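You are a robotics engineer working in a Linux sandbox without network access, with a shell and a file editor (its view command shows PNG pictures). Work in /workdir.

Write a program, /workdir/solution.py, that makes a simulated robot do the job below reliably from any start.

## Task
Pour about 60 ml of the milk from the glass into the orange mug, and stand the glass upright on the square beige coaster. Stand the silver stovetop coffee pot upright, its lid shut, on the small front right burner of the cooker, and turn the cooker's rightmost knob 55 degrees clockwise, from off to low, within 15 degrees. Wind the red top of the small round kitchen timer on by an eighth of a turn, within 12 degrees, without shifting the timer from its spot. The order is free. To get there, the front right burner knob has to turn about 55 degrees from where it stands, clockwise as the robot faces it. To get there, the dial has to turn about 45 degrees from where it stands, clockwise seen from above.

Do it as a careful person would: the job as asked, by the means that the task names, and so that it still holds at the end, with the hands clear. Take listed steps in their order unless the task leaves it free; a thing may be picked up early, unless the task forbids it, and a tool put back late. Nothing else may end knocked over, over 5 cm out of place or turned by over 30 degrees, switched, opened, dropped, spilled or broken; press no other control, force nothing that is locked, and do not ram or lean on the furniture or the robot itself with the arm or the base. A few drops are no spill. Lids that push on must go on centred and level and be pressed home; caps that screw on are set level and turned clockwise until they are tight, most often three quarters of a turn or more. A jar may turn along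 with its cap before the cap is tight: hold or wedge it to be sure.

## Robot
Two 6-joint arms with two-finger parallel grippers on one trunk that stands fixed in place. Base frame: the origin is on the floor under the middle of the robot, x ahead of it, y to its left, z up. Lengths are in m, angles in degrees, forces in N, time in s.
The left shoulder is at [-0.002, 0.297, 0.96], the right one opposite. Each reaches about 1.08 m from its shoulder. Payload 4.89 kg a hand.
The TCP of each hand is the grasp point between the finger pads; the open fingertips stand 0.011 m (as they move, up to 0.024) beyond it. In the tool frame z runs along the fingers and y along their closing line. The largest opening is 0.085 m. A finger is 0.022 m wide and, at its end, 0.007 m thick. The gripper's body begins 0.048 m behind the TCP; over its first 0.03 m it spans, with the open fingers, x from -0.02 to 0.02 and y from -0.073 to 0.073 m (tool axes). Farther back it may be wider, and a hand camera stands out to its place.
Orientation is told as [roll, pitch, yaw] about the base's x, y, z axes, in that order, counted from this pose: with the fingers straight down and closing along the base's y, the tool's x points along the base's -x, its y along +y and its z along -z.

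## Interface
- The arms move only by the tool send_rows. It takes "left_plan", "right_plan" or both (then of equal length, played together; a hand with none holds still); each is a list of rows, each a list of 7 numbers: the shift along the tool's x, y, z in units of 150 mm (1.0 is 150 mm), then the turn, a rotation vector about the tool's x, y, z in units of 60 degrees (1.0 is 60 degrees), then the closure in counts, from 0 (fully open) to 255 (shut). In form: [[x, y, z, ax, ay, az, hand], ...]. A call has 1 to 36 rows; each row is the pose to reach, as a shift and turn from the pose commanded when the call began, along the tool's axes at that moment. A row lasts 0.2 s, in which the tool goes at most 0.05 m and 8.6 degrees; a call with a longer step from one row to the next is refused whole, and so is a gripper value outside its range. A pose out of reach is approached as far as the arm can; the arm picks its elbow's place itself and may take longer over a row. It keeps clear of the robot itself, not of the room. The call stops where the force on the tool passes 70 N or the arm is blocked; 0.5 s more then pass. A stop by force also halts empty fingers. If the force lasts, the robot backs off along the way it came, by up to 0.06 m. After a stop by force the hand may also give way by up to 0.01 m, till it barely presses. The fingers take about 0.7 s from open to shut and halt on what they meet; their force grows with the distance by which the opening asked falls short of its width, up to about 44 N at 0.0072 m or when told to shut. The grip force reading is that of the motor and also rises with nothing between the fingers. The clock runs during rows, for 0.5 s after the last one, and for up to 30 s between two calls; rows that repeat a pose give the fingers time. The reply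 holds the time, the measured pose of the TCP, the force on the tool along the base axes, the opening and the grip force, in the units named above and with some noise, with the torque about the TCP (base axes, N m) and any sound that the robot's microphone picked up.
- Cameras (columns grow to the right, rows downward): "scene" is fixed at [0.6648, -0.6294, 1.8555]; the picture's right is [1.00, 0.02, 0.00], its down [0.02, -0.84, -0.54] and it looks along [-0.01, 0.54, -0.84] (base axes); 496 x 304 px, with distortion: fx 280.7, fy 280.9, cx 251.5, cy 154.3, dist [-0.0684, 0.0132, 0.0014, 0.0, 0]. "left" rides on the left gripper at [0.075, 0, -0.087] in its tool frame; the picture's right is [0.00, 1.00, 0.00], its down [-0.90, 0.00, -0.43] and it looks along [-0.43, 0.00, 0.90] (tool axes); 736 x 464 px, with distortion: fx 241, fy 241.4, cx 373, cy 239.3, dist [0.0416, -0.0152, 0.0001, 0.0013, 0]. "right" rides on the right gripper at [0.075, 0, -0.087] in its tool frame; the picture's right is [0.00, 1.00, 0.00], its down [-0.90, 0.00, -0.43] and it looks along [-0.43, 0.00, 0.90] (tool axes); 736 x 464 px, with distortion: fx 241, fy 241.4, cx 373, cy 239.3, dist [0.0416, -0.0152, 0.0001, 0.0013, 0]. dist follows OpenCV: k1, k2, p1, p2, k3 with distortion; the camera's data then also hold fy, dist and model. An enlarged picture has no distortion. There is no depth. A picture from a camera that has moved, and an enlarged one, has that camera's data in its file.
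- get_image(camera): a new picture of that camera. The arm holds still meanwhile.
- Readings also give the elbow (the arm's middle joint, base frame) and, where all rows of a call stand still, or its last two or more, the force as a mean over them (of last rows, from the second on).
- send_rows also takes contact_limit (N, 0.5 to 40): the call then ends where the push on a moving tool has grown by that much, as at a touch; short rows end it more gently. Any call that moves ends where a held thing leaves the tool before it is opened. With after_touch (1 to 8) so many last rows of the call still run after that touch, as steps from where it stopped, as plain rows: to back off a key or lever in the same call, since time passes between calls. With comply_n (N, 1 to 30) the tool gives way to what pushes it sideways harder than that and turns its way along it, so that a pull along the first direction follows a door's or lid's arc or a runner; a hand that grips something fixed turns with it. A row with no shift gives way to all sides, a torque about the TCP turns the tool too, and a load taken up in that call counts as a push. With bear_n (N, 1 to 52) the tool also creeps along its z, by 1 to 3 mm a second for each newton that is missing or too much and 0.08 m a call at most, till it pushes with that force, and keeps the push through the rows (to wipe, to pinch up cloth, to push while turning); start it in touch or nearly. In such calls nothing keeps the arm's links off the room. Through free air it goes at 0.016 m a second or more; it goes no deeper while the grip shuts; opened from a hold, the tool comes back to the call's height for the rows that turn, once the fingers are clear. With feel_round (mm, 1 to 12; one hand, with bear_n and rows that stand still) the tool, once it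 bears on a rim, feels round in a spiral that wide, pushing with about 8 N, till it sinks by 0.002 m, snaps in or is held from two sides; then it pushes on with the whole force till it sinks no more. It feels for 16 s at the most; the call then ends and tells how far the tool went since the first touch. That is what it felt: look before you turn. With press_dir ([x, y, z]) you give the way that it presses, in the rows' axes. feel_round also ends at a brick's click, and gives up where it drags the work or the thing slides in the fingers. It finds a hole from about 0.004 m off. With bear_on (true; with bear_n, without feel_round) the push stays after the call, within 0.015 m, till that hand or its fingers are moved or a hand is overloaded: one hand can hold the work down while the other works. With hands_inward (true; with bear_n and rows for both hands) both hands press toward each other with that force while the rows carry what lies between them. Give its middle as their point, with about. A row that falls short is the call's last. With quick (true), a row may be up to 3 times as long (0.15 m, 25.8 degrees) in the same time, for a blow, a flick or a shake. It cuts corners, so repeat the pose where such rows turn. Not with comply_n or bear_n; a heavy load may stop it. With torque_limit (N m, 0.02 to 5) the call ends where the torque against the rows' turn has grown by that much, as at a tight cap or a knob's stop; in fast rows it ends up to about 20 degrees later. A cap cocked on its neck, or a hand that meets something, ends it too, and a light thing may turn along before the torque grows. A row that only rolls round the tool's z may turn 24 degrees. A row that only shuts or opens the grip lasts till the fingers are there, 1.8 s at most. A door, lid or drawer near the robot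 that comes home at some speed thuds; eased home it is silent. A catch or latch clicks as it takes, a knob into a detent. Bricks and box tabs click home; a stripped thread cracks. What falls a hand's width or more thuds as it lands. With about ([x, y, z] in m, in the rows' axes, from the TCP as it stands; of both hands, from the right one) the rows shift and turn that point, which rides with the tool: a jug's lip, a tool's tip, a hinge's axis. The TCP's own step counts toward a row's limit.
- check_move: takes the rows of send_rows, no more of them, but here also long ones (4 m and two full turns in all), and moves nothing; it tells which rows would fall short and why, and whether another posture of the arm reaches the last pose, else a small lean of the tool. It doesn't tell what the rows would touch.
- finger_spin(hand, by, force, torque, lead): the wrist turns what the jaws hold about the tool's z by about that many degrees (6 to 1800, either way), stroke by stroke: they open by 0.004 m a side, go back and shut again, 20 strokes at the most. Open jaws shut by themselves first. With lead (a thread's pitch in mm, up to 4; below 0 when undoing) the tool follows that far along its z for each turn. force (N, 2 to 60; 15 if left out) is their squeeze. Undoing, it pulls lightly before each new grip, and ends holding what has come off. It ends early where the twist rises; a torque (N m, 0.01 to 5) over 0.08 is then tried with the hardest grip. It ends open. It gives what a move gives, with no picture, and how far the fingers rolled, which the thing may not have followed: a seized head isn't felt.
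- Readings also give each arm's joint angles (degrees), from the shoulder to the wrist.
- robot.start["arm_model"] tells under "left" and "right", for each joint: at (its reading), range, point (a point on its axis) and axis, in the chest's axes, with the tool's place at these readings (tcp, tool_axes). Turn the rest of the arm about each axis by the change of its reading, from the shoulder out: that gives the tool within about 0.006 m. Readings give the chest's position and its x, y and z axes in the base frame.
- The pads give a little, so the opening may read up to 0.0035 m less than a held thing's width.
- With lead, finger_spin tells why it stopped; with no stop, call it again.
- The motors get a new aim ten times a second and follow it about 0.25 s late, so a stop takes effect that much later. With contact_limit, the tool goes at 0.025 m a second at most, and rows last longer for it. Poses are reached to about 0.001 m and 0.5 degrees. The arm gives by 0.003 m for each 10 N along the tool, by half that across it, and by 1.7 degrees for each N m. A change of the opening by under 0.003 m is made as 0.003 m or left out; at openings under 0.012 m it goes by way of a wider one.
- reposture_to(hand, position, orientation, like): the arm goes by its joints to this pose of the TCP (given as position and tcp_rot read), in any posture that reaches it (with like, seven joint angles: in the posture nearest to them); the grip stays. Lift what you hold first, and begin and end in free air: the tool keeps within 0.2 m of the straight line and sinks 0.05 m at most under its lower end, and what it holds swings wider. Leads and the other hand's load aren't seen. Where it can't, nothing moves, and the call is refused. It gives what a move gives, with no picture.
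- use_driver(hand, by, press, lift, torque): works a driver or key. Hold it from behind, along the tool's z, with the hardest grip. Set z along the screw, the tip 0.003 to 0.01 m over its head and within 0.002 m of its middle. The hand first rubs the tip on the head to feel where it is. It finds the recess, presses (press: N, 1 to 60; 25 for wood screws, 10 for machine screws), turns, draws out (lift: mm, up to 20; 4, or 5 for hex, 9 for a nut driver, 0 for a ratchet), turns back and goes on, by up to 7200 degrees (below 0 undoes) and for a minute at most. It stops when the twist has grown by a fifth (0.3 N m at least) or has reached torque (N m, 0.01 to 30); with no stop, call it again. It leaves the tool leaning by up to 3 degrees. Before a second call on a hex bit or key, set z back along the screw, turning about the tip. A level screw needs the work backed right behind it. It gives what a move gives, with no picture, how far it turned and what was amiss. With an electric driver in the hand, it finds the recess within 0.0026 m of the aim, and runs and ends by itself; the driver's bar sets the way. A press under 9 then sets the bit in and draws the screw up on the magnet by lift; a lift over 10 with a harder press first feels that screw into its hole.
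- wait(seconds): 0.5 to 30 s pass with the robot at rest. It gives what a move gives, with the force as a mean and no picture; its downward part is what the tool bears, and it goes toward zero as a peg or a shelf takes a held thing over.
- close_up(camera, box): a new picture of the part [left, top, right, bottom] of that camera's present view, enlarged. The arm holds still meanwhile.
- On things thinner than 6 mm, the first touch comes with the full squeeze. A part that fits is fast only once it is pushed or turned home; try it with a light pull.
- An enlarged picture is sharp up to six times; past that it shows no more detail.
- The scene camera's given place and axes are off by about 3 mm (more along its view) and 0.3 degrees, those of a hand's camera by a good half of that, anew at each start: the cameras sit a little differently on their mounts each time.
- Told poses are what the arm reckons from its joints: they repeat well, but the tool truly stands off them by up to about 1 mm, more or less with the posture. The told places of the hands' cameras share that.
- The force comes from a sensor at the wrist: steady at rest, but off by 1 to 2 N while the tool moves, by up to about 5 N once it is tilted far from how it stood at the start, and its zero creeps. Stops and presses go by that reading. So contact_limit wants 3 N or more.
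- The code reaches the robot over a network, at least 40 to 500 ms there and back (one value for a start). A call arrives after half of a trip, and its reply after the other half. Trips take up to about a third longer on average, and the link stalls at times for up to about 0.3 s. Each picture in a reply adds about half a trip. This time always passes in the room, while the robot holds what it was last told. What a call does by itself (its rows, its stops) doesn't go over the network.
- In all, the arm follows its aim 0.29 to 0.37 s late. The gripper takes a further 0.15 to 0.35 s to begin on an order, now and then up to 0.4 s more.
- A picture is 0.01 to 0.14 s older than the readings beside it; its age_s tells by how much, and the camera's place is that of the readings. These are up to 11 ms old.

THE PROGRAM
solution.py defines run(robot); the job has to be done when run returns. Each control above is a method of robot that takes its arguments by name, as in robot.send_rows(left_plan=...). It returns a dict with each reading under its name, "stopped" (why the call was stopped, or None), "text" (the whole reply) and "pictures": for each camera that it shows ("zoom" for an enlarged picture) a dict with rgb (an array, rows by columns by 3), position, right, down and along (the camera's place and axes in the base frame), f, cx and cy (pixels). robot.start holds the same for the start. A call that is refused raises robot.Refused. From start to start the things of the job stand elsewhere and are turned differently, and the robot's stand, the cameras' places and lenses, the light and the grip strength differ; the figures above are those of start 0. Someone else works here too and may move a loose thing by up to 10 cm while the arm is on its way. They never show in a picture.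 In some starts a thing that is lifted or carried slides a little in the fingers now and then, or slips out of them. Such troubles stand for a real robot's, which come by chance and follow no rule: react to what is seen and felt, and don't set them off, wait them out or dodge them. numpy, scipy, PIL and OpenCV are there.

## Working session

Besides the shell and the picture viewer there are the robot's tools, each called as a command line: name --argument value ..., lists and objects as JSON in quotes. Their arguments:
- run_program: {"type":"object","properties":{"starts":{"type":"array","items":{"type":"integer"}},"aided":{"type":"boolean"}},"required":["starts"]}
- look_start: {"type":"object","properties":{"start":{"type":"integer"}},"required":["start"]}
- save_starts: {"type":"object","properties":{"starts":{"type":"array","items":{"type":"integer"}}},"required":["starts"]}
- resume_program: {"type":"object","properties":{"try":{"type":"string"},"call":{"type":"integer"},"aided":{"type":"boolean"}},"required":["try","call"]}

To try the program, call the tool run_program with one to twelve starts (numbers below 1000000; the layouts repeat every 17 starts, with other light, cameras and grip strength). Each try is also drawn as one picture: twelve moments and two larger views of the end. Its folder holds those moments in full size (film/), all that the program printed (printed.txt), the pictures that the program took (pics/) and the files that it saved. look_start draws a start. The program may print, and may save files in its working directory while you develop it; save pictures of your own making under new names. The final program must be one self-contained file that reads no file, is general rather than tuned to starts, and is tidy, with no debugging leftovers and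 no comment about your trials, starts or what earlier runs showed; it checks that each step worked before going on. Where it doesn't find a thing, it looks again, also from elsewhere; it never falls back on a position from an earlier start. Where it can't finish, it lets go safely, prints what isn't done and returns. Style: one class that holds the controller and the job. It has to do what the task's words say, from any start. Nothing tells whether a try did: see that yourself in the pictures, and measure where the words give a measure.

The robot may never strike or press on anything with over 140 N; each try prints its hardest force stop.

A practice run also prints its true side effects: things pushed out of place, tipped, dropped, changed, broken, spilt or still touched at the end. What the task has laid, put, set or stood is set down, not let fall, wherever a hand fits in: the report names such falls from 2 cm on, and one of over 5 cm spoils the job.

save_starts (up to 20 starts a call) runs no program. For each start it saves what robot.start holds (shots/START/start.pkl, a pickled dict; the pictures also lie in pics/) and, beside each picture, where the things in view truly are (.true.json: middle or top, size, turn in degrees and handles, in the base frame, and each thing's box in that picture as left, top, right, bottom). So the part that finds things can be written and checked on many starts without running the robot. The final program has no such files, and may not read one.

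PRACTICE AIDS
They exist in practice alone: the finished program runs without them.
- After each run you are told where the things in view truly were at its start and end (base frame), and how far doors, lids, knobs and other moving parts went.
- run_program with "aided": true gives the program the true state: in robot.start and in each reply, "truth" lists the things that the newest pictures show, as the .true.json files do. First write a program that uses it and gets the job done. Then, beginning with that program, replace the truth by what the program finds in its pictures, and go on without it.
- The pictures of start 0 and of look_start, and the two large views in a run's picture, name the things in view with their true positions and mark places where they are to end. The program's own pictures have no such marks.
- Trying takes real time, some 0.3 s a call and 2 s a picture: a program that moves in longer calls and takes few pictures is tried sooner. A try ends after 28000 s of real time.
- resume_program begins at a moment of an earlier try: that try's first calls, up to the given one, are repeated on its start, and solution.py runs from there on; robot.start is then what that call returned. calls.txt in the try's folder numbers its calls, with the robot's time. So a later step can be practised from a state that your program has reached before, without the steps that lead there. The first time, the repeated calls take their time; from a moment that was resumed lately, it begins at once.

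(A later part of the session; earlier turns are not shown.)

View /tmp/m.png

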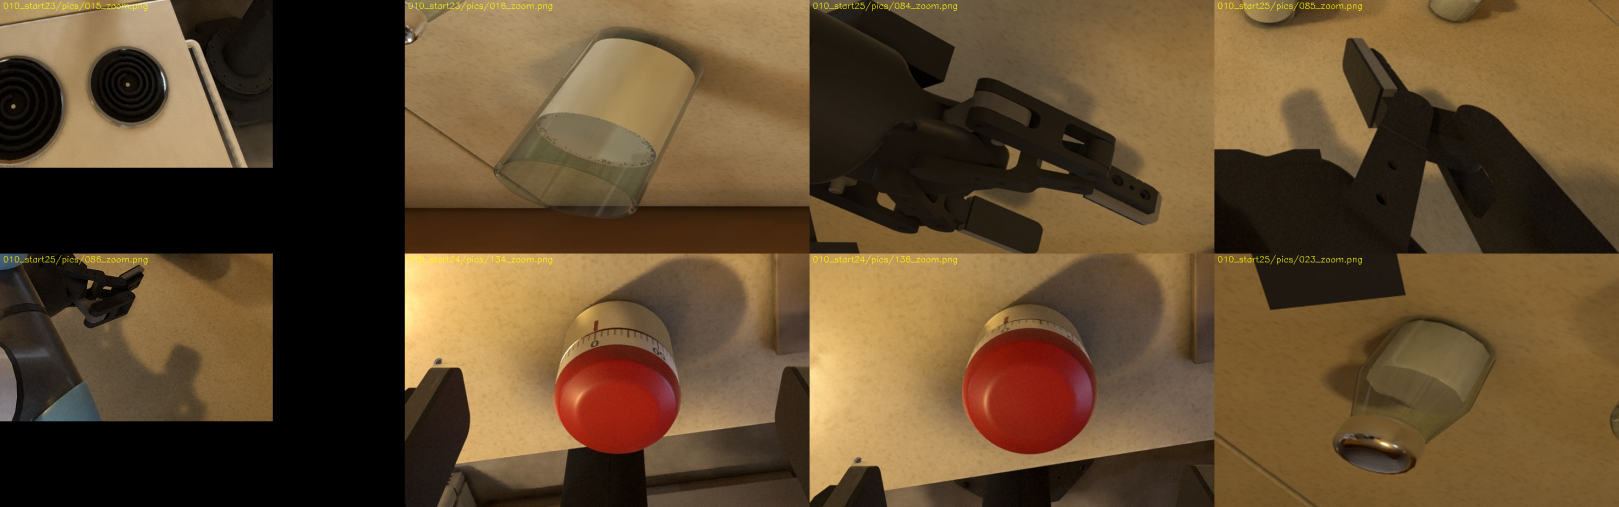

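```bash
cd /workdir/dev; cat build.sh; cat p_head.py p_prof.py
```

```text
#!/bin/sh
cd /workdir; cat dev/p_head.py dev/p_prof.py dev/p_eye.py dev/p_ctl.py dev/p_see.py dev/p_job.py "$@" > solution.py
"""Pour milk, put the coffee pot on the burner, turn the knob to low and wind the timer."""
from contextlib import suppress
from itertools import product

import cv2
import numpy as np
from scipy.ndimage import gaussian_filter1d, maximum_filter
from scipy.spatial.transform import Rotation

AHEAD, LEFT, UP = np.eye(3)
HANDS = ("left", "right")
CAMERAS = (*HANDS, "scene")
FINGERS_DOWN = np.diag([-1.0, 1.0, -1.0])
FINGERS_AHEAD = np.array([[0.0, 0.0, 1.0], [0.0, -1.0, 0.0], [1.0, 0.0, 0.0]])
OPEN = 0.085
SURE, FAINT, MOVED = 0.4, 0.27, 0.015

# The job.
POUR_ML = 60.0
KNOB_TURN = 55.0
TIMER_TURN = 45.0
LIP_SHORT, LIP_ASIDE = 0.016, 0.01
ROOM_BY_ROUND = (0.012, 0.007, 0.004, 0.003, 0.003, 0.003)

# The arm's links.
UPPER_ARM, FOREARM, WRIST_OFFSET, WRIST_LINK, TOOL_LENGTH = 0.425, 0.392, 0.134, 0.1, 0.242

# The furniture, as boxes whose x and y count from the middle of the front right burner.
COUNTER, BURNER_TOP, COOKER_SIDE = 0.91, 0.928, 0.19
FURNITURE = np.array([
    [[-0.14, -2.0, 0.0], [1.0, 2.0, COUNTER]],
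    [[-0.24, -0.19, 0.0], [0.45, 0.57, 0.92]],
    [[-0.09, -0.1, 0.0], [0.33, 0.48, BURNER_TOP]],
    [[0.365, -0.195, 0.0], [0.6, 0.575, 1.155]],
    [[0.345, -0.05, 1.025], [0.6, 0.53, 1.075]],
    [[0.44, -2.0, 0.0], [1.0, 2.0, 1.3]],
    [[0.3, -2.0, 1.32], [1.0, 2.0, 2.5]],
    [[-1.0, -2.0, 0.0], [1.0, -0.93, 0.97]],
    [[-1.0, -2.0, 0.0], [1.0, -1.2, 2.5]]])
KNOB_FROM_BURNER = np.array([0.347, -0.12, 0.122])
KNOB_AXES = np.array([UP, LEFT, -AHEAD]).T
WORKTOP_MIDDLE, WORKTOP_REACH = np.array([0.145, -0.44]), np.array([0.285, 0.49])
LOOKOUTS = ([0, 0, 0], [0.12, -0.13, -0.04], [0.12, 0.1, -0.04], [-0.06, -0.06, -0.06])

# The loose things, as upright cylinders (x, y, radius, foot, top); a handle lies along x.
SOLIDS = {
    "timer": [(0, 0, 0.031, 0, 0.063)],
    "mug": [(0, 0, 0.0415, 0, 0.095), (0.052, 0, 0.011, 0.012, 0.087), (0.068, 0, 0.013, 0.015, 0.084)],
    "pot": [(0, 0, 0.05, 0, 0.025), (0, 0, 0.045, 0.025, 0.125), (0, 0, 0.051, 0.125, 0.158),
            (0, -0.027, 0.011, 0.158, 0.178), (0.062, 0, 0.009, 0.13, 0.152), (0.079, 0, 0.011, 0.085, 0.15)],
    "glass": [(0, 0, 0.034, 0, 0.1)],
    "coaster": [(0, 0, 0.06, 0, 0.007)],
    "shaker": [(0, 0, 0.022, 0, 0.07)]}
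GLASS_TOP, GLASS_FLOOR, MUG_TOP, COASTER_TOP = 0.1, 0.009, 0.095, 0.007

# Side grasps, best first: height of the TCP, its distance from the axis, pitch of the fingers, and the width gripped.
GRASPS = {"pot": [(0.084, -0.002, 8, 0.081)],
          "glass": [(0.042, 0.0, 17, 0.0635), (0.048, 0.003, 25, 0.064), (0.068, 0.003, 33, 0.0655)]}
HANDLE_GRIP, HANDLE_WIDTH = np.array([0.077, 0.0, 0.126]), 0.016
DIAL_GRIP, DIAL_WIDTH, KNOB_GAP, KNOB_WIDTH = 0.058, 0.0617, 0.035, 0.0112


def spin(axis, degrees):
    """Rotation matrix, or a stack of them, about an axis."""
    angle = np.radians(np.asarray(degrees, float))[..., None]
    return Rotation.from_rotvec(angle * np.asarray(axis, float)).as_matrix()


def unit(vectors):
    return vectors / np.linalg.norm(vectors, axis=-1, keepdims=True)


def heading(degrees):
    angle = np.radians(np.asarray(degrees, float))
    return np.stack([np.cos(angle), np.sin(angle), np.zeros_like(angle)], -1)


def frame(position, axes=np.eye(3)):
    """Homogeneous pose, or a stack of them."""
    position, axes = np.asarray(position, float), np.asarray(axes, float)
    pose = np.zeros(np.broadcast_shapes(position.shape[:-1], axes.shape[:-2]) + (4, 4))
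    pose[..., :3, :3], pose[..., :3, 3], pose[..., 3, 3] = axes, position, 1.0
    return pose


def shifted(pose, by):
    return frame(pose[..., :3, 3] + by, pose[..., :3, :3])


def backed(pose, by):
    """The pose drawn back along the fingers."""
    return shifted(pose, -by * pose[..., :3, 2])


def apply(pose, points):
    return points @ np.swapaxes(pose[..., :3, :3], -1, -2) + pose[..., None, :3, 3]


def turned(pose, pivot, axis, degrees):
    turn = spin(axis, degrees)
    return frame(pivot - turn @ pivot, turn) @ pose


def apart(first, second):
    """The level distance between two poses."""
    return np.linalg.norm(first[..., :2, 3] - second[..., :2, 3], axis=-1)


def azimuth_of(vector):
    return np.degrees(np.arctan2(vector[..., 1], vector[..., 0]))


def side_axes(azimuth, pitch):
    """Tool axes with the camera on top and the fingers pointing along the azimuth, pitched down."""
    return spin(UP, azimuth) @ spin([0, 1, 0], pitch) @ FINGERS_AHEAD


def line(start, goal, step=0.04, turn=7.5, eased=False):
    """Poses along the straight way from start (left out) to goal."""
    shift = goal[:3, 3] - start[:3, 3]
    twist = Rotation.from_matrix(start[:3, :3].T @ goal[:3, :3]).as_rotvec()
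    rows = max(np.linalg.norm(shift) / step, np.degrees(np.linalg.norm(twist)) / turn)
    count = int(np.ceil(rows * np.pi / 2 + 1 if eased else max(rows, 1)))
    share = np.arange(1, count + 1)[:, None] / count
    if eased:
        share = (1 - np.cos(np.pi * share)) / 2
    return frame(start[:3, 3] + share * shift, start[:3, :3] @ Rotation.from_rotvec(share * twist).as_matrix())


def through(poses, **pace):
    return np.concatenate([line(a, b, **pace) for a, b in zip(poses, poses[1:])])


def inner_radius(height):
    return 0.0266 + 0.05 * height


def outer_radius(height):
    return 0.0288 + 0.047 * height


def milk_at_level(level):
    """Millilitres in the upright glass when the milk stands this high over its foot."""
    low, high = inner_radius(GLASS_FLOOR), inner_radius(level)
    return 1e6 * np.pi * (level - GLASS_FLOOR) * (low * low + low * high + high * high) / 3


def tilt_that_keeps(millilitres):
    """The tilt at which the glass holds just this much."""
    tilts = np.arange(88.0, 4.0, -0.5)
    slab = (GLASS_TOP - GLASS_FLOOR) / 100
    height = GLASS_FLOOR + slab * (np.arange(100) + 0.5)
    radius = inner_radius(height)
    chord = inner_radius(GLASS_TOP) - (GLASS_TOP - height) / np.tan(np.radians(tilts))[:, None]
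    angle = np.arccos(np.clip(chord / radius, -1, 1))
    kept = 1e6 * slab * (radius ** 2 * (angle - np.sin(2 * angle) / 2)).sum(1)
    return float(np.interp(millilitres, kept, tilts))


def hand_balls(gap):
    """The hand as balls (x, y, z, radius) in the tool frame."""
    half, reach = gap / 2, 0.013 * (1 - (gap / OPEN) ** 2)
    balls = [(0.075, 0, -0.097, 0.025), (0.05, 0, -0.122, 0.018), (0, 0, -0.095, 0.038), (0, 0, -0.125, 0.04),
             (-0.036, 0, -0.082, 0.018)]
    for side in (-1, 1):
        balls += [(x, side * (half + 0.004), z + reach, 0.005) for x in (-0.007, 0.007) for z in (0.007, -0.003, -0.013)]
        balls += [(0, side * (half + 0.009), reach - 0.024, 0.013), (0, side * (half + 0.02), reach - 0.039, 0.015),
                  (0, side * (half / 2 + 0.042), -0.06, 0.015), (0, side * 0.058, -0.083, 0.016)]
        balls += [(x, side * (half / 2 + 0.012), -0.056, 0.011) for x in (-0.01, 0.01)]
    return np.array(balls)


def load_balls(name):
    """A carried thing as small balls on its surface, in its own frame."""
    balls = []
    for x, y, radius, foot, top in SOLIDS[name]:
        for z in np.linspace(foot, top, int((top - foot) / (0.0125 if name == "glass" else 0.03)) + 2):
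            if radius < 0.015:
                balls.append([[x, y, z, radius]])
            else:
                ring = heading(np.arange(0, 360, 22.5)) * (outer_radius(z) if name == "glass" else radius)
                balls.append(np.c_[ring + [x, y, z], np.zeros(len(ring))])
    return np.concatenate(balls)




# Round things: whole rims (height, radius), rims seen from the front only, and walls (foot, radius, top, radius).
PROFILES = {
    "glass": ([(0.1, 0.0327)], [(0.0003, 0.0278), (0.0088, 0.0269)],
              [(0.004, 0.0289, 0.098, 0.0336), (0.012, 0.0269, 0.04, 0.0283)]),
    "mug": ([(0.0945, 0.0375), (0.094, 0.041)], [(0.0005, 0.038)], [(0, 0.0383, 0.095, 0.04)]),
    "pot": ([(0.155, 0.049)], [(0.001, 0.048), (0.082, 0.039)],
            [(0, 0.0485, 0.06, 0.039), (0.066, 0.0402, 0.082, 0.0402), (0.088, 0.0378, 0.15, 0.049)]),
    "timer": ([(0.056, 0.029)], [(0.002, 0.031), (0.0345, 0.031), (0.0495, 0.0305)], [(0, 0.0305, 0.052, 0.0302)]),
    "shaker": ([(0.067, 0.012)], [(0, 0.019), (0.055, 0.014)], [(0, 0.02, 0.034, 0.021), (0.034, 0.021, 0.055, 0.013)])}

# Flat things: circles (x, y, z, radius) and rectangles (x, z, half length, half width).
DRAWINGS = {
    "coaster": ([], [(0, 0.005, 0.047, 0.047)]),
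    "cooker": ([(0, -0.001, -0.006, 0.079), (0.229, -0.001, -0.006, 0.096), (0.001, 0.371, -0.006, 0.101),
                (0.229, 0.372, -0.006, 0.079)], []),
    "knob": ([(0, 0, -0.016, 0.02)], [(0, 0, 0.019, 0.0056), (0.011, 0, 0.006, 0.0011)])}

# Where a thing's colour is probed (height, distance from its axis toward the eye), and the least and most redness there.
COLOURS = {"glass": (0.06, 0.01, -1, 0.1), "mug": (0.06, 0.038, 0.25, 0.9), "pot": (0.04, 0.04, -1, 0.2),
           "timer": (0.06, 0.01, 0.7, 3), "coaster": (0.007, 0.035, -0.05, 0.3), "shaker": (0.02, 0, -1, 0.1)}

# Handles: their radius, and the bends of their middle line.
HANDLES = {"mug": (0.0055, [(0.044, 0, 0.08), (0.062, 0, 0.078), (0.072, 0, 0.068), (0.073, 0, 0.05), (0.069, 0, 0.032),
                            (0.058, 0, 0.022), (0.044, 0, 0.018)]),
           "pot": (0.008, [(0.053, 0, 0.141), (0.074, 0, 0.138), (0.078, 0, 0.122), (0.079, 0, 0.108), (0.079, 0, 0.094)])}

# Edges of one open finger and of the palm, in the tool frame; they tell how a hand's camera sits on its mount.
HAND_EDGES = np.array([
    [[0.0089, 0.0427, 0.0123], [0.0088, 0.0503, 0.0122]], [[0.0065, 0.0426, 0.0118], [-0.0075, 0.0426, 0.0109]],
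    [[-0.0099, 0.0426, 0.0073], [-0.0101, 0.0426, -0.0247]], [[0.0068, 0.0561, 0.0018], [0.0069, 0.0561, -0.0202]],
    [[0.0195, 0.0062, -0.0532], [0.0195, 0.0127, -0.0532]], [[0.0176, 0.0005, -0.0538], [0.0194, 0.0054, -0.0535]]])
```

```bash
cd /workdir/dev; cat p_eye.py
```

```text
def prepare(picture, offset):
    """A picture as a pinhole view, with the camera's place put right, and with a field of its edges."""
    lens = np.array([[picture["f"], 0, picture["cx"]], [0, picture.get("fy", picture["f"]), picture["cy"]], [0, 0, 1]])
    axes = np.array([picture["right"], picture["down"], picture["along"]], float)
    rgb = np.ascontiguousarray(picture["rgb"], np.uint8)
    if "dist" in picture:
        rgb = cv2.undistort(rgb, lens, np.asarray(picture["dist"], float))
    red, green, blue = np.moveaxis(np.log(cv2.GaussianBlur(rgb.astype(np.float32), (0, 0), 0.9) + 10), -1, 0)
    shades = np.dstack([(red + green + blue) / 3, red - green, (green - blue) / 2])
    down, across = np.gradient(shades, axis=(0, 1))
    power = (across ** 2 + down ** 2).sum(-1)
    edges = np.dstack([(across ** 2 - down ** 2).sum(-1), 2 * (across * down).sum(-1)])
    edges /= (power + 8 * np.median(power) + 1e-5)[..., None]
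    return {"eye": picture["position"] + offset @ axes, "axes": axes, "lens": lens, "shades": shades, "edges": {0: edges}}


def project(view, points):
    local = (points - view["eye"]) @ (view["lens"] @ view["axes"]).T
    return local[..., :2] / np.maximum(local[..., 2:], 1e-3)


def sample(image, pixels):
    """The image's values at the pixels; zero outside it."""
    flat = np.clip(pixels, -9, 4000).reshape(-1, 2).astype(np.float32)
    padded = np.pad(flat, ((0, -len(flat) % 1024), (0, 0))).reshape(-1, 1024, 2)
    values = cv2.remap(image, padded, None, cv2.INTER_LINEAR).reshape(-1, *image.shape[2:])
    return values[:len(flat)].reshape(pixels.shape[:-1] + image.shape[2:])


def edge_match(view, starts, ends, slack):
    """How well short strokes in space lie along edges of the view, over their length; slack is in metres."""
    depth = max(np.median((starts[..., 0, :] - view["eye"]) @ view["axes"][2]), 0.05)
    blur = int(np.clip(round(0.6 * slack * view["lens"][0, 0] / depth), 1, 12))
    if blur not in view["edges"]:
        view["edges"][blur] = cv2.GaussianBlur(view["edges"][0], (0, 0), blur) * np.float32(np.hypot(1, blur / 3))
    first, last = project(view, starts), project(view, ends)
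    field = sample(view["edges"][blur], (first + last) / 2)
    across, down = np.moveaxis(last - first, -1, 0)
    match = field[..., 0] * (down ** 2 - across ** 2) - 2 * field[..., 1] * across * down
    length = np.hypot(across, down) + 1e-6
    return (match / length).sum(-1) / length.sum(-1)


def strokes(corners, count):
    """Lines between pairs of corners, each cut into short strokes."""
    points = np.linspace(corners[..., 0, :], corners[..., 1, :], count + 1, axis=-2)
    shape = points.shape[:-3] + (-1, 3)
    return points[..., :-1, :].reshape(shape), points[..., 1:, :].reshape(shape)


def peaks(score, guess, reach, step, count):
    """The highest local peaks of a score on a grid round a guess: their values, and their scores."""
    counts = np.round(np.divide(reach, step))
    grid = guess + step * np.stack(np.meshgrid(*[np.arange(-n, n + 1) for n in counts], indexing="ij"), -1)
    flat = grid.reshape(-1, len(guess))
    scores = np.concatenate([score(part, step[0]) for part in np.array_split(flat, len(flat) // 3000 + 1)])
    tops = np.flatnonzero(maximum_filter(scores.reshape(grid.shape[:-1]), 3).ravel() == scores)
    tops = tops[np.argsort(-scores[tops])[:count]]
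    return flat[tops], scores[tops]


def best_of(score, guess, reach, step, finest=0.0004):
    """Narrows down on each of the highest peaks of a score: the best values found, and their score."""
    found = []
    for values, best in zip(*peaks(score, guess, reach, np.array(step), 6)):
        fine = np.array(step)
        while fine[0] > finest:
            (values,), (best,) = peaks(score, values, np.minimum(reach, fine), fine / 2.5, 1)
            fine = fine / 2.5
        found.append((values, best))
    return max(found, key=lambda pair: pair[1])


def drawing(name):
    """The edges of a flat thing in its own frame, as strokes."""
    circles, rectangles = DRAWINGS[name]
    loops = [heading(np.arange(0, 361, 12)) * radius + [x, y, z] for x, y, z, radius in circles]
    square = heading(np.degrees(np.arctan(np.linspace(-1, 1, 9))) + np.arange(0, 360, 90)[:, None])
    square /= abs(square).max(-1, keepdims=True)
    loops += [side * [length, width, 0] + [x, 0, z] for x, z, length, width in rectangles for side in square]
    return np.concatenate([loop[:-1] for loop in loops]), np.concatenate([loop[1:] for loop in loops])


def outline(name, poses, eye):
    """The edges that a thing shows to the eye at each of its poses, as strokes."""
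    if name in DRAWINGS:
        return [apply(poses, points) for points in drawing(name)]
    rims, fronts, walls = PROFILES[name]
    local = ((eye - poses[:, :3, 3])[:, None] @ poses[:, :3, :3])[:, 0]
    facing, away = np.degrees(np.arctan2(local[:, 1:2], local[:, :1])), np.hypot(local[:, :1], local[:, 1:2])
    arcs = [heading(facing + np.linspace(0, 360, 25)) * radius + UP * height for height, radius in rims]
    arcs += [heading(facing + np.linspace(-70, 70, 11)) * radius + UP * height for height, radius in fronts]
    for foot, wide, top, narrow in walls:
        share = np.linspace(0, 1, int((top - foot) / 0.008) + 2)[:, None]
        level = wide + (narrow - wide) * (local[:, 2:] - foot) / (top - foot)
        half = np.degrees(np.arccos(np.clip(level / away, -1, 1)))
        arcs += [heading(facing + side * half) * (wide + share * (narrow - wide)) + UP * (foot + share * (top - foot))
                 for side in (-1, 1)]
    starts, ends = (np.concatenate([arc[:, part] for arc in arcs], 1) for part in (slice(None, -1), slice(1, None)))
    return apply(poses, starts), apply(poses, ends)


def redness(view, points):
    """How much redder than the picture as a whole the points look; nan outside the picture."""
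    if "redness" not in view:
        view["redness"] = cv2.blur(view["shades"][..., 1] - np.median(view["shades"][..., 1]), (3, 3)) + np.float32(9)
    values = sample(view["redness"], project(view, points))
    return np.where(values > 7, values - 9, np.nan)


def lightness(view, points):
    return sample(view["shades"], project(view, points))[..., 0]


def likeness(view, name, poses, slack, coloured=True):
    """How well the view shows the thing at each of the poses: by its outline, and by its colour."""
    match = edge_match(view, *outline(name, poses, view["eye"]), slack)
    if coloured and name in COLOURS:
        height, out, least, most = COLOURS[name]
        around = heading(azimuth_of(view["eye"] - poses[:, None, :3, 3]) + [-40, 0, 40])
        red = np.nan_to_num(redness(view, poses[:, None, :3, 3] + height * UP + out * around), nan=least)
        match -= np.clip(np.maximum(least - red, red - most), 0, 0.3).min(1)
    if name == "coaster":
        square = heading(np.arange(0, 360, 22.5))
        square /= abs(square).max(1, keepdims=True)
        step = lightness(view, apply(poses, square * 0.06)) - lightness(view, apply(poses, square * 0.04 + UP * COASTER_TOP))
        match -= 0.3 - 2 * np.clip(np.where(abs(step) < 1.5, step, 0), -0.15, 0.15).mean(1)
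    return np.maximum(match, 0)


def handle_match(view, name, poses):
    """How well the view shows the mug's orange handle, or the pot's black one, at each of the poses."""
    radius, bends = HANDLES[name]
    starts, ends = (apply(poses, points) for points in strokes(np.stack([bends[:-1], bends[1:]], 1), 2))
    middles = (starts + ends) / 2
    rays = middles - view["eye"]
    aside = radius * unit(np.cross(rays, ends - starts))
    edges = sum(edge_match(view, (starts + by)[:, :, None], (ends + by)[:, :, None], 0.003) for by in (aside, -aside))
    if name == "pot":
        around = lightness(view, poses[:1, :3, 3] + heading(np.arange(0, 360, 30)) * 0.06)
        coloured = lightness(view, middles) < np.median(around) - 0.4
    else:
        coloured = redness(view, middles) > 0.15
    sight = middles - poses[0, :3, 3] - np.linspace(0.01, 0.15, 15)[:, None, None, None] * unit(rays)
    hidden = (np.hypot(sight[..., 0], sight[..., 1]) < 0.042) & (sight[..., 2] < bends[0][2] + 0.015)
    return (np.where(coloured, edges, -0.4) * ~hidden.any(0)).mean(1)


def with_handle(name, views, pose, least=-1.0):
    """The pose turned to where the views show the thing's handle best, if they show it well enough."""
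    if name not in HANDLES:
        return pose
    poses = pose @ frame(np.zeros(3), spin(UP, np.arange(360)))
    match = gaussian_filter1d(np.mean([handle_match(view, name, poses) for view in views], 0), 2, mode="wrap")
    return poses[match.argmax()] if match.max() > least else pose


def milk_seen(view, pose):
    """The millilitres in the upright glass, from the ring of the milk's surface, and how clear that ring is."""
    heights = np.arange(GLASS_FLOOR + 0.004, 0.085, 0.0003)[:, None, None]
    rings = apply(pose, inner_radius(heights) * heading(np.arange(0, 361, 4)) + heights * UP)
    match = edge_match(view, rings[:, :-1], rings[:, 1:], 0)
    return milk_at_level(heights.ravel()[match.argmax()]), match.max()


def timer_side(view, pose):
    """The timer's side unrolled, degree by degree: the scale on its top, and the azimuth of its mark (None if hidden)."""
    around = heading(np.arange(360))
    toward = view["eye"] - pose[:3, 3] - 0.031 * around - 0.04 * UP
    facing = (toward * around).sum(1) > 0.15 * np.linalg.norm(toward, axis=1)
    scale = lightness(view, pose[:3, 3] + 0.031 * around + np.linspace(0.037, 0.049, 25)[:, None, None] * UP)
    scale = (scale - gaussian_filter1d(scale, 6, mode="wrap")) * facing
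    red = redness(view, pose[:3, 3] + 0.031 * around + np.linspace(0.025, 0.031, 7)[:, None, None] * UP).mean(0)
    red = np.nan_to_num(red - np.maximum(np.roll(red, 8), np.roll(red, -8))) * facing
    return scale, (gaussian_filter1d(red, 2, mode="wrap").argmax() if red.max() > 0.2 else None)


def timer_wound(before, after, expected):
    """The degrees by which the top has turned clockwise on its base between two such sights."""
    turns = np.arange(-10, 71)
    first, second = before[0], np.array([np.roll(after[0], turn, 1) for turn in turns])
    power = (first ** 2 * (second != 0)).sum((1, 2)) * (second ** 2 * (first != 0)).sum((1, 2))
    match = (first * second).sum((1, 2)) / np.sqrt(power + 1e-6) - 0.15 * (abs(turns - expected) > 3)
    base = 0 if None in (before[1], after[1]) else (before[1] - after[1] + 180) % 360 - 180
    return (turns[match.argmax()] if match.max() > 0.4 else expected) - base
```

```bash
cd /workdir/dev; cat p_ctl.py
```

```text
class KitchenJob:
    """Controller for the two arms, and the job that they do."""

    def __init__(self, robot):
        self.robot = robot
        self.state = robot.start
        self.gap = {hand: OPEN for hand in HANDS}
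        self.width = {hand: OPEN for hand in HANDS}
        self.cameras = {}
        self.burner = None
        self.things = {}
        self.held = {}
        self.least_room = 0.0
        self.milk, self.milk_at_first = [], None
        self.knob_at = self.wound = 0.0

    # ---------------------------------------------------------------- moving

    def pose(self, hand):
        turn = Rotation.from_euler("xyz", self.state[hand + "_tcp_rot"], degrees=True)
        return frame(self.state[hand + "_position"], turn.as_matrix() @ FINGERS_DOWN)

    def sideways(self, hand):
        """Whether the wrist is in its posture for side grasps, and not in that for grasps from above."""
        return self.state[hand + "_joint angles"][5] < 0

    def follow(self, hand, poses, **options):
        """Plays the poses, a row each. Returns whether a touch that was asked for ended them."""
        for part in np.array_split(poses, (len(poses) + 35) // 36):
            steps = np.linalg.inv(self.pose(hand)) @ part
            turns = np.degrees(Rotation.from_matrix(steps[:, :3, :3]).as_rotvec())
            closure = np.full(len(steps), round(255 * (1 - self.gap[hand] / OPEN)))
            rows = np.c_[steps[:, :3, 3] / 0.15, turns / 60, closure].tolist()
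            self.state = self.robot.send_rows(**{hand + "_plan": rows}, **options)
            if self.state["stopped"] and "contact_limit" in options:
                return True
            if self.state["stopped"]:
                raise RuntimeError(self.state["stopped"])
        return False

    def move(self, hand, *poses, **pace):
        self.follow(hand, through([self.pose(hand), *poses], **pace))

    def feel(self, hand, goal):
        """Creeps to a pose. Returns whether a touch ended the move."""
        return self.follow(hand, line(self.pose(hand), goal, step=0.004), contact_limit=4)

    def set_gap(self, hand, gap):
        self.gap[hand] = gap
        self.follow(hand, self.pose(hand)[None])

    def grips(self, hand):
        """Whether the fingers are shut on something as wide as was expected."""
        return abs(self.state[hand + "_finger_gap"] - self.width[hand]) < 0.005

    def weigh(self, hand):
        """The downward force on the resting tool."""
        self.state = self.robot.wait(seconds=0.8)
        return -self.state[hand + "_mean force"][2]

    def travel(self, hand, goal):
        """Goes to a pose by a way that is clear of everything known."""
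        room, stations = self.route(hand, self.pose(hand), goal, self.sideways(hand))
        if room < min(self.clearance(hand, self.pose(hand)[None], self.sideways(hand))[0] - 0.003, 0):
            raise RuntimeError(f"the {hand} arm has no clear way")
        self.move(hand, *stations, **(dict(step=0.03, turn=7.0, eased=True) if hand in self.held else {}))
        if np.linalg.norm((self.pose(hand) - goal)[:3, 3]) > 0.01:
            raise RuntimeError(f"the {hand} arm fell short")

    @staticmethod
    def rest_pose(hand, sideways):
        """A pose in free air; the one with the fingers down overlooks the worktop."""
        side = 1 if hand == "left" else -1
        if sideways:
            return frame([0.56, 0.42 * side, 1.24], side_axes(-12 * side, 25))
        return frame([0.45, 0.22 * side - 0.05, 1.3], spin(LEFT, -28) @ FINGERS_DOWN)

    def rest(self, hand, sideways=False):
        """Takes the hand to free air, and there into the wanted posture."""
        here = self.rest_pose(hand, self.sideways(hand))
        if abs(self.pose(hand) - here).max() > 0.02:
            self.travel(hand, here)
        if self.sideways(hand) != sideways:
            goal = self.rest_pose(hand, sideways)
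            joints = self.arm(hand, goal[None], sideways)[0][0]
            angles = Rotation.from_matrix(goal[:3, :3] @ FINGERS_DOWN).as_euler("xyz", degrees=True)
            self.state = self.robot.reposture_to(hand=hand, position=goal[:3, 3].tolist(), orientation=angles.tolist(),
                                                 like=np.insert(joints, 2, 0.0).tolist())
            if self.state["stopped"] or self.sideways(hand) != sideways:
                raise RuntimeError(f"the {hand} arm did not change its posture")

    # ------------------------------------------------------- keeping clear

    def arm(self, hand, poses, sideways):
        """For each tool pose: the joint angles, the degrees left to a limit, and the arm as balls."""
        model = self.robot.start["arm_model"][hand]
        side = 1 if hand == "left" else -1
        base = np.array(model["point"][0]) + self.robot.start["chest position"]
        tool_x, tool_z = poses[:, :3, 0], poses[:, :3, 2]
        wrist = poses[:, :3, 3] - TOOL_LENGTH * tool_z - base
        span = np.hypot(wrist[:, 0], wrist[:, 1])
        pan = azimuth_of(wrist) + side * np.degrees(np.arcsin(np.minimum(WRIST_OFFSET / span, 1)))
        out, inward = heading(pan), heading(pan - 90 * side)
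        bend = np.arccos(np.clip((tool_z * inward).sum(1), -1, 1)) * (-1 if sideways else 1)
        dip = np.arctan2(-(tool_z * out).sum(1) * np.sign(bend), -tool_z[:, 2] * np.sign(bend))
        link = np.cos(dip)[:, None] * out - np.sin(dip)[:, None] * UP
        joint = wrist - WRIST_LINK * link
        ahead, above = (joint * out).sum(1), joint[:, 2]
        cosine = (ahead ** 2 + above ** 2 - UPPER_ARM ** 2 - FOREARM ** 2) / (2 * UPPER_ARM * FOREARM)
        flex = np.arccos(np.clip(cosine, -1, 1))
        lean = np.arctan2(ahead, above) - np.arctan2(FOREARM * np.sin(flex), UPPER_ARM + FOREARM * np.cos(flex))
        roll = np.arctan2(side * (np.cross(tool_z, link) * tool_x).sum(1), -(link * tool_x).sum(1))
        angles = np.c_[-side * pan, np.degrees(np.c_[lean, flex, lean + flex - dip, bend, roll])]
        angles[:, 3] = (angles[:, 3] + 76) % 360 - 76
        low, high = np.delete(model["range"], 2, 0).T
        slack = np.c_[angles - low - 2, high - angles - 2, angles[:, 2] - 8, 74 - abs(abs(angles[:, 4]) - 90),
                      1000 * (span - WRIST_OFFSET - 0.025)].min(1)
        elbow = UPPER_ARM * (np.sin(lean)[:, None] * out + np.cos(lean)[:, None] * UP)
        fore = joint - 0.127 * inward
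        links = [(0.138 * inward, elbow + 0.138 * inward, 0.058, 8), (-0.15 * UP + 0 * out, 0 * out, 0.07, 2),
                 (elbow + 0.007 * inward, fore, 0.045, 9), (fore - 0.02 * inward, joint, 0.043, 4),
                 (joint, wrist + 0.015 * link, 0.043, 4), (wrist - 0.02 * tool_z, wrist + 0.09 * tool_z, 0.042, 4)]
        centres = np.concatenate([np.linspace(a, b, count, axis=1) for a, b, _, count in links], 1) + base
        return angles, slack, centres, np.concatenate([[radius] * count for _, _, radius, count in links])

    def body(self, hand, poses, sideways, gap):
        """Arm and hand as balls, and the room that is left to the arm's own limits and links."""
        _, slack, arm, arm_radii = self.arm(hand, poses, sideways)
        fingers = hand_balls(gap)
        centres = np.concatenate([arm, apply(poses, fingers[:, :3])], 1)
        radii = np.r_[arm_radii, fingers[:, 3]]
        room = 0.002 * slack
        for first, second in ((slice(0, 10), slice(23, 35)), (slice(10, 22), slice(31, 33))):
            between = np.linalg.norm(centres[:, first, None] - centres[:, None, second], axis=-1)
            room = np.minimum(room, (between - radii[first, None] - radii[second]).min((1, 2)))
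        return centres, radii, room

    def standing(self):
        carried = [name for name, _ in self.held.values()]
        return [name for name in self.things if name not in carried]

    def solids(self, names):
        """The named things as rows of (x, y, radius, foot, top) in the base frame."""
        rows = [np.zeros((0, 5))]
        for name in names:
            parts, pose = np.array(SOLIDS[name], float), self.things[name]
            rows.append(np.c_[apply(pose, parts[:, :3] * [1, 1, 0])[:, :2], parts[:, 2], parts[:, 3:] + pose[2, 3]])
        return np.concatenate(rows)

    @staticmethod
    def from_solids(centres, radii, solids):
        least = np.ones(len(centres))
        for x, y, radius, foot, top in solids:
            beside = np.hypot(centres[..., 0] - x, centres[..., 1] - y) - radius
            over = np.maximum(centres[..., 2] - top, foot - centres[..., 2])
            between = np.hypot(np.maximum(beside, 0), np.maximum(over, 0)) + np.minimum(np.maximum(beside, over), 0)
            least = np.minimum(least, (between - radii).min(1))
        return least

    def from_furniture(self, centres, radii, boxes):
        least = np.ones(len(centres))
        for low, high in boxes + self.burner * [1, 1, 0]:
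            outside = np.maximum(low - centres, centres - high)
            between = np.linalg.norm(np.maximum(outside, 0), axis=-1) + np.minimum(outside.max(-1), 0)
            least = np.minimum(least, (between - radii).min(1))
        return least

    def clearance(self, hand, poses, sideways, load=None, gap=None, ignore=(), handles=True, landing=False, at_panel=False):
        """The room left round the arm at each pose, in metres.

        load is a thing's name and its pose in the tool frame; a gap stands for an empty hand. Of the things in ignore
        only the handles count. landing lets the load meet its support, at_panel the fingers the cooker's panel.
        """
        if gap is None:
            gap = self.state[hand + "_finger_gap"] if hand in self.held or not load else 0.07
            load = load or self.held.get(hand)
        centres, radii, room = self.body(hand, poses, sideways, gap)
        names = [name for name in self.standing() if not (load and name == load[0])]
        parts = [self.solids([name])[[handles and part[0] > 0 for part in SOLIDS[name]]] for name in names if name in ignore]
        names = [name for name in names if name not in ignore]
        room = np.minimum(room, self.from_solids(centres, radii, np.concatenate([self.solids(names), *parts])))
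        boxes = np.delete(FURNITURE, [3, 4], 0) if at_panel else FURNITURE
        room = np.minimum(room, self.from_furniture(centres, radii, boxes))
        other = HANDS[hand == "left"]
        there, sizes, _ = self.body(other, self.pose(other)[None], self.sideways(other), OPEN)
        between = np.linalg.norm(centres[:, 6::2, None] - there[0, 6::2], axis=-1)
        room = np.minimum(room, (between - radii[6::2, None] - sizes[6::2]).min((1, 2)) - 0.02)
        if load:
            balls = load_balls(load[0])
            centres = apply(poses @ load[1], balls[:, :3])
            solids = self.solids([name for name in names if not (landing and name == "coaster")])
            room = np.minimum(room, self.from_solids(centres, balls[:, 3], solids))
            room = np.minimum(room, self.from_furniture(centres, balls[:, 3], FURNITURE[3 if landing else 0:]))
        return room

    def route(self, hand, start, goal, sideways, **how):
        """The lowest way between two poses that gains good room soon after its ends: its least room, and its stations."""
        ends = self.clearance(hand, np.array([start, goal]), sideways, **how) - 0.002
        ways = [[goal]]
        for height in np.arange(0.08, 0.38, 0.02):
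            if COUNTER + height > min(start[2, 3], goal[2, 3]):
                first, last = (shifted(pose, UP * max(COUNTER + height - pose[2, 3], 0)) for pose in (start, goal))
                ways.append([first, last, goal])
        for way in ways[:0:-3]:
            middle = line(way[0], way[1], step=0.01)
            ways += [[way[0], shifted(middle[len(middle) // 2], by * AHEAD), *way[1:]] for by in (0.1, -0.1)]
        best = (-np.inf, -1.0, None)
        for way in ways:
            poses = through([start, *way], step=0.02)
            room = self.clearance(hand, poses, sideways, **how)
            away = apart(poses[:, None], np.array([start, goal]))
            spare = (room - np.minimum((ends + 0.3 * away).min(1), 0.022)).min()
            if spare > best[0]:
                best = (spare, room.min(), way)
            if spare >= 0:
                break
        return best[1:]

    # -------------------------------------------------------------- planning

    def choose(self, hand, sideways, entries, rooms, costs, what, start=None, **how):
        """The index of the roomiest cheap candidate whose entry pose can be got to."""
        if start is None:
            start = self.pose(hand) if self.sideways(hand) == sideways else self.rest_pose(hand, sideways)
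        order = np.argsort(np.exp(-np.clip(rooms, -0.05, 1) / 0.012) + costs)
        for index in order[rooms[order] > self.least_room][:10]:
            if self.route(hand, start, entries[index], sideways, **how)[0] > 0.002:
                return index
        raise RuntimeError(f"there is no room to {what}")

    def bearing(self, hand, point):
        """The azimuth in which the arm reaches most easily for a point."""
        return azimuth_of(point - self.robot.start["arm_model"][hand]["point"][0])

    def plan_grasp(self, hand, name, height, out, pitch, handles=True):
        """The best tool pose for a kind of side grasp, in the thing's own frame."""
        thing, turns = self.things[name], np.arange(-85, 86, 5.0)
        azimuths = self.bearing(hand, thing[:3, 3]) - azimuth_of(thing[:3, 0]) + turns
        grasps = frame(height * UP - out * heading(azimuths), side_axes(azimuths, pitch))
        rooms = [self.clearance(hand, backed(thing @ grasps, by), True, gap=OPEN, ignore=[name], handles=handles)
                 for by in (0, 0.025, 0.05, 0.08, 0.12)]
        return grasps[self.choose(hand, True, backed(thing @ grasps, 0.12), np.min(rooms, 0), 0.0015 * abs(turns),
                                  f"take the {name}", gap=OPEN)]

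    def plan_swing(self, hand, carrier):
        """A grasp of the pot's handle from above, and the turn after which the carrier's hand can get at the pot's waist."""
        pot, grasp = self.things["pot"], frame(HANDLE_GRIP, spin(UP, 180) @ FINGERS_DOWN)
        fingers = azimuth_of(self.plan_grasp(carrier, "pot", *GRASPS["pot"][0][:3], handles=False)[:3, 2])
        turns, rooms = (fingers + np.arange(-60, 61, 30) + 180) % 360 - 180, []
        for turn in turns:
            poses = turned(pot @ grasp, pot[:3, 3], UP, np.linspace(0, turn, 13))
            ends = np.concatenate([backed(poses[[0, -1]], by) for by in (0, 0.06, 0.12)])
            rooms.append(min(self.clearance(hand, poses, False, ("pot", np.linalg.inv(grasp)), HANDLE_WIDTH, landing=True).min(),
                             self.clearance(hand, ends, False, gap=OPEN, ignore=["pot"], handles=False).min()))
        entries = np.array([backed(pot @ grasp, 0.12)] * len(turns))
        return grasp, turns[self.choose(hand, False, entries, np.array(rooms), 0.005 * abs(turns), "turn the pot", gap=OPEN)]

    def plan_set_down(self, hand, load, spot, start):
        """The best tool pose for standing the load on a spot."""
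        poses = frame(spot, spin(UP, np.arange(0, 360, 5.0))) @ np.linalg.inv(load[1])
        off = abs((azimuth_of(poses[:, :3, 2]) - self.bearing(hand, spot) + 180) % 360 - 180)
        poses, off = poses[off < 95], off[off < 95]
        rooms = [self.clearance(hand, shifted(poses, UP * by), True, load, landing=True) for by in (0, 0.03)]
        rooms += [self.clearance(hand, backed(poses, by), True, gap=OPEN, ignore=[load[0]], handles=False)
                  for by in (0, 0.06, 0.12)]
        return poses[self.choose(hand, True, shifted(poses, UP * 0.025), np.min(rooms, 0), 0.0015 * off,
                                 f"set down the {load[0]}", start, load=load)]

    def pour_poses(self, grip, azimuth, towards, tilts, onset):
        """Tool poses that bring the glass to the mug and tip it toward an azimuth, its lip as low as it can be.

        Also returns how far the lip has to be raised at the onset of the flow for glass and hand to clear everything.
        """
        way, held, steps = heading(towards), np.linalg.inv(grip), np.arange(0, 101, 2.5)
        upright = spin(UP, azimuth - azimuth_of(held[:3, 2]))
        lip = upright.T @ way * outer_radius(GLASS_TOP) + UP * GLASS_TOP

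        def poses(spots, angles):
            axes = spin(np.cross(UP, way), angles) @ upright
            return frame(spots - axes @ lip, axes) @ held

        short = LIP_SHORT + 0.1 * np.clip(1 - steps / (onset - 12), 0, 1)
        aside = LIP_ASIDE * np.sin(np.radians(towards - azimuth)) ** 7 * np.cross(UP, way)
        spots = self.things["mug"][:3, 3] + UP * (MUG_TOP + 0.012) - short[:, None] * way + aside
        glass = load_balls("glass")
        balls = np.r_[np.c_[apply(grip, glass[:, :3]), glass[:, 3]], hand_balls(0.064)]
        centres, lift = apply(poses(spots, steps), balls[:, :3]), 0.025 * (steps < 10)
        for name in set(self.standing()) - {"glass", "coaster"}:
            keep = balls[:, 3] + (0.006 if name == "mug" else 0.02)
            for x, y, radius, _, top in self.solids([name]):
                beside = np.maximum(np.hypot(centres[..., 0] - x, centres[..., 1] - y) - radius, 0)
                need = top + np.sqrt(np.maximum(keep ** 2 - beside ** 2, 0)) - centres[..., 2]
                lift = np.maximum(lift, np.where(beside < keep, need, 0).max(1))
        lift = np.maximum.accumulate(lift[::-1])[::-1]
        spots = np.column_stack([np.interp(tilts, steps, column) for column in (spots + lift[:, None] * UP).T])
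        return poses(spots, tilts), np.interp(onset, steps, lift)

    def plan_pour(self, hand, grip, onset, end, start):
        """The best tool azimuth and direction for pouring."""
        easy = self.bearing(hand, self.things["mug"][:3, 3])
        turns, sides = (grid.ravel() for grid in np.meshgrid(np.arange(-40, 41, 10.0), np.r_[40:91:10, -90:-39:10]))
        options = np.c_[easy + turns, easy + turns + sides]
        plans = [self.pour_poses(grip, *option, np.linspace(0, end, 8), onset) for option in options]
        poses, lifts = (np.array(part) for part in zip(*plans))
        rooms = self.clearance(hand, poses.reshape(-1, 4, 4), True, ("glass", grip), ignore=["mug"], handles=False)
        rooms = np.minimum(rooms.reshape(len(options), -1).min(1), 0.05 - lifts)
        costs = 0.001 * abs(turns) + 25 * lifts + 0.002 * abs(sides)
        return options[self.choose(hand, True, poses[:, 0], rooms, costs, "pour", start, load=("glass", grip))]

    @staticmethod
    def knob_pose(knob, pitch, turn):
        """The tool pose that holds the knob's bar when that has turned so far."""
        axes = side_axes(0, pitch)
        back = 0.024 + 0.011 * np.tan(np.radians(pitch))
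        return turned(frame(knob + 0.0105 * AHEAD - back * axes[:, 2], axes), knob, AHEAD, turn)

    def plan_knob(self, hand, knob):
        """The best pitch of the fingers for turning the knob."""
        pitches = np.arange(0, 33, 8.0)
        poses = np.array([self.knob_pose(knob, pitch, np.arange(0, 61, 15)) for pitch in pitches])
        rooms = np.array([self.clearance(hand, np.r_[turning, backed(turning, 0.06)], True, gap=KNOB_GAP, at_panel=True).min()
                          for turning in poses])
        return pitches[self.choose(hand, True, backed(poses[:, 0], 0.06), rooms, 0.008 * pitches, "turn the knob", gap=KNOB_GAP)]

    def dial_pose(self, yaw):
        return frame(self.things["timer"][:3, 3] + DIAL_GRIP * UP, spin(UP, yaw) @ FINGERS_DOWN)

    def plan_dial(self, hand, wanted, turn):
        """The yaw of the hand, near the wanted one, from which it can turn the timer's top."""
        yaws = np.arange(-180, 180, 10.0)
        rooms = [self.clearance(hand, backed(self.dial_pose(yaws - turn * share), by), False, gap=OPEN, ignore=["timer"])
                 for share in (0, 0.25, 0.5, 0.75, 1) for by in (0, 0.08)]
        return yaws[self.choose(hand, False, backed(self.dial_pose(yaws), 0.08), np.min(rooms, 0), 0.006 * abs((yaws - wanted + 180) % 360 - 180),
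                                "wind the timer", gap=OPEN)]
```

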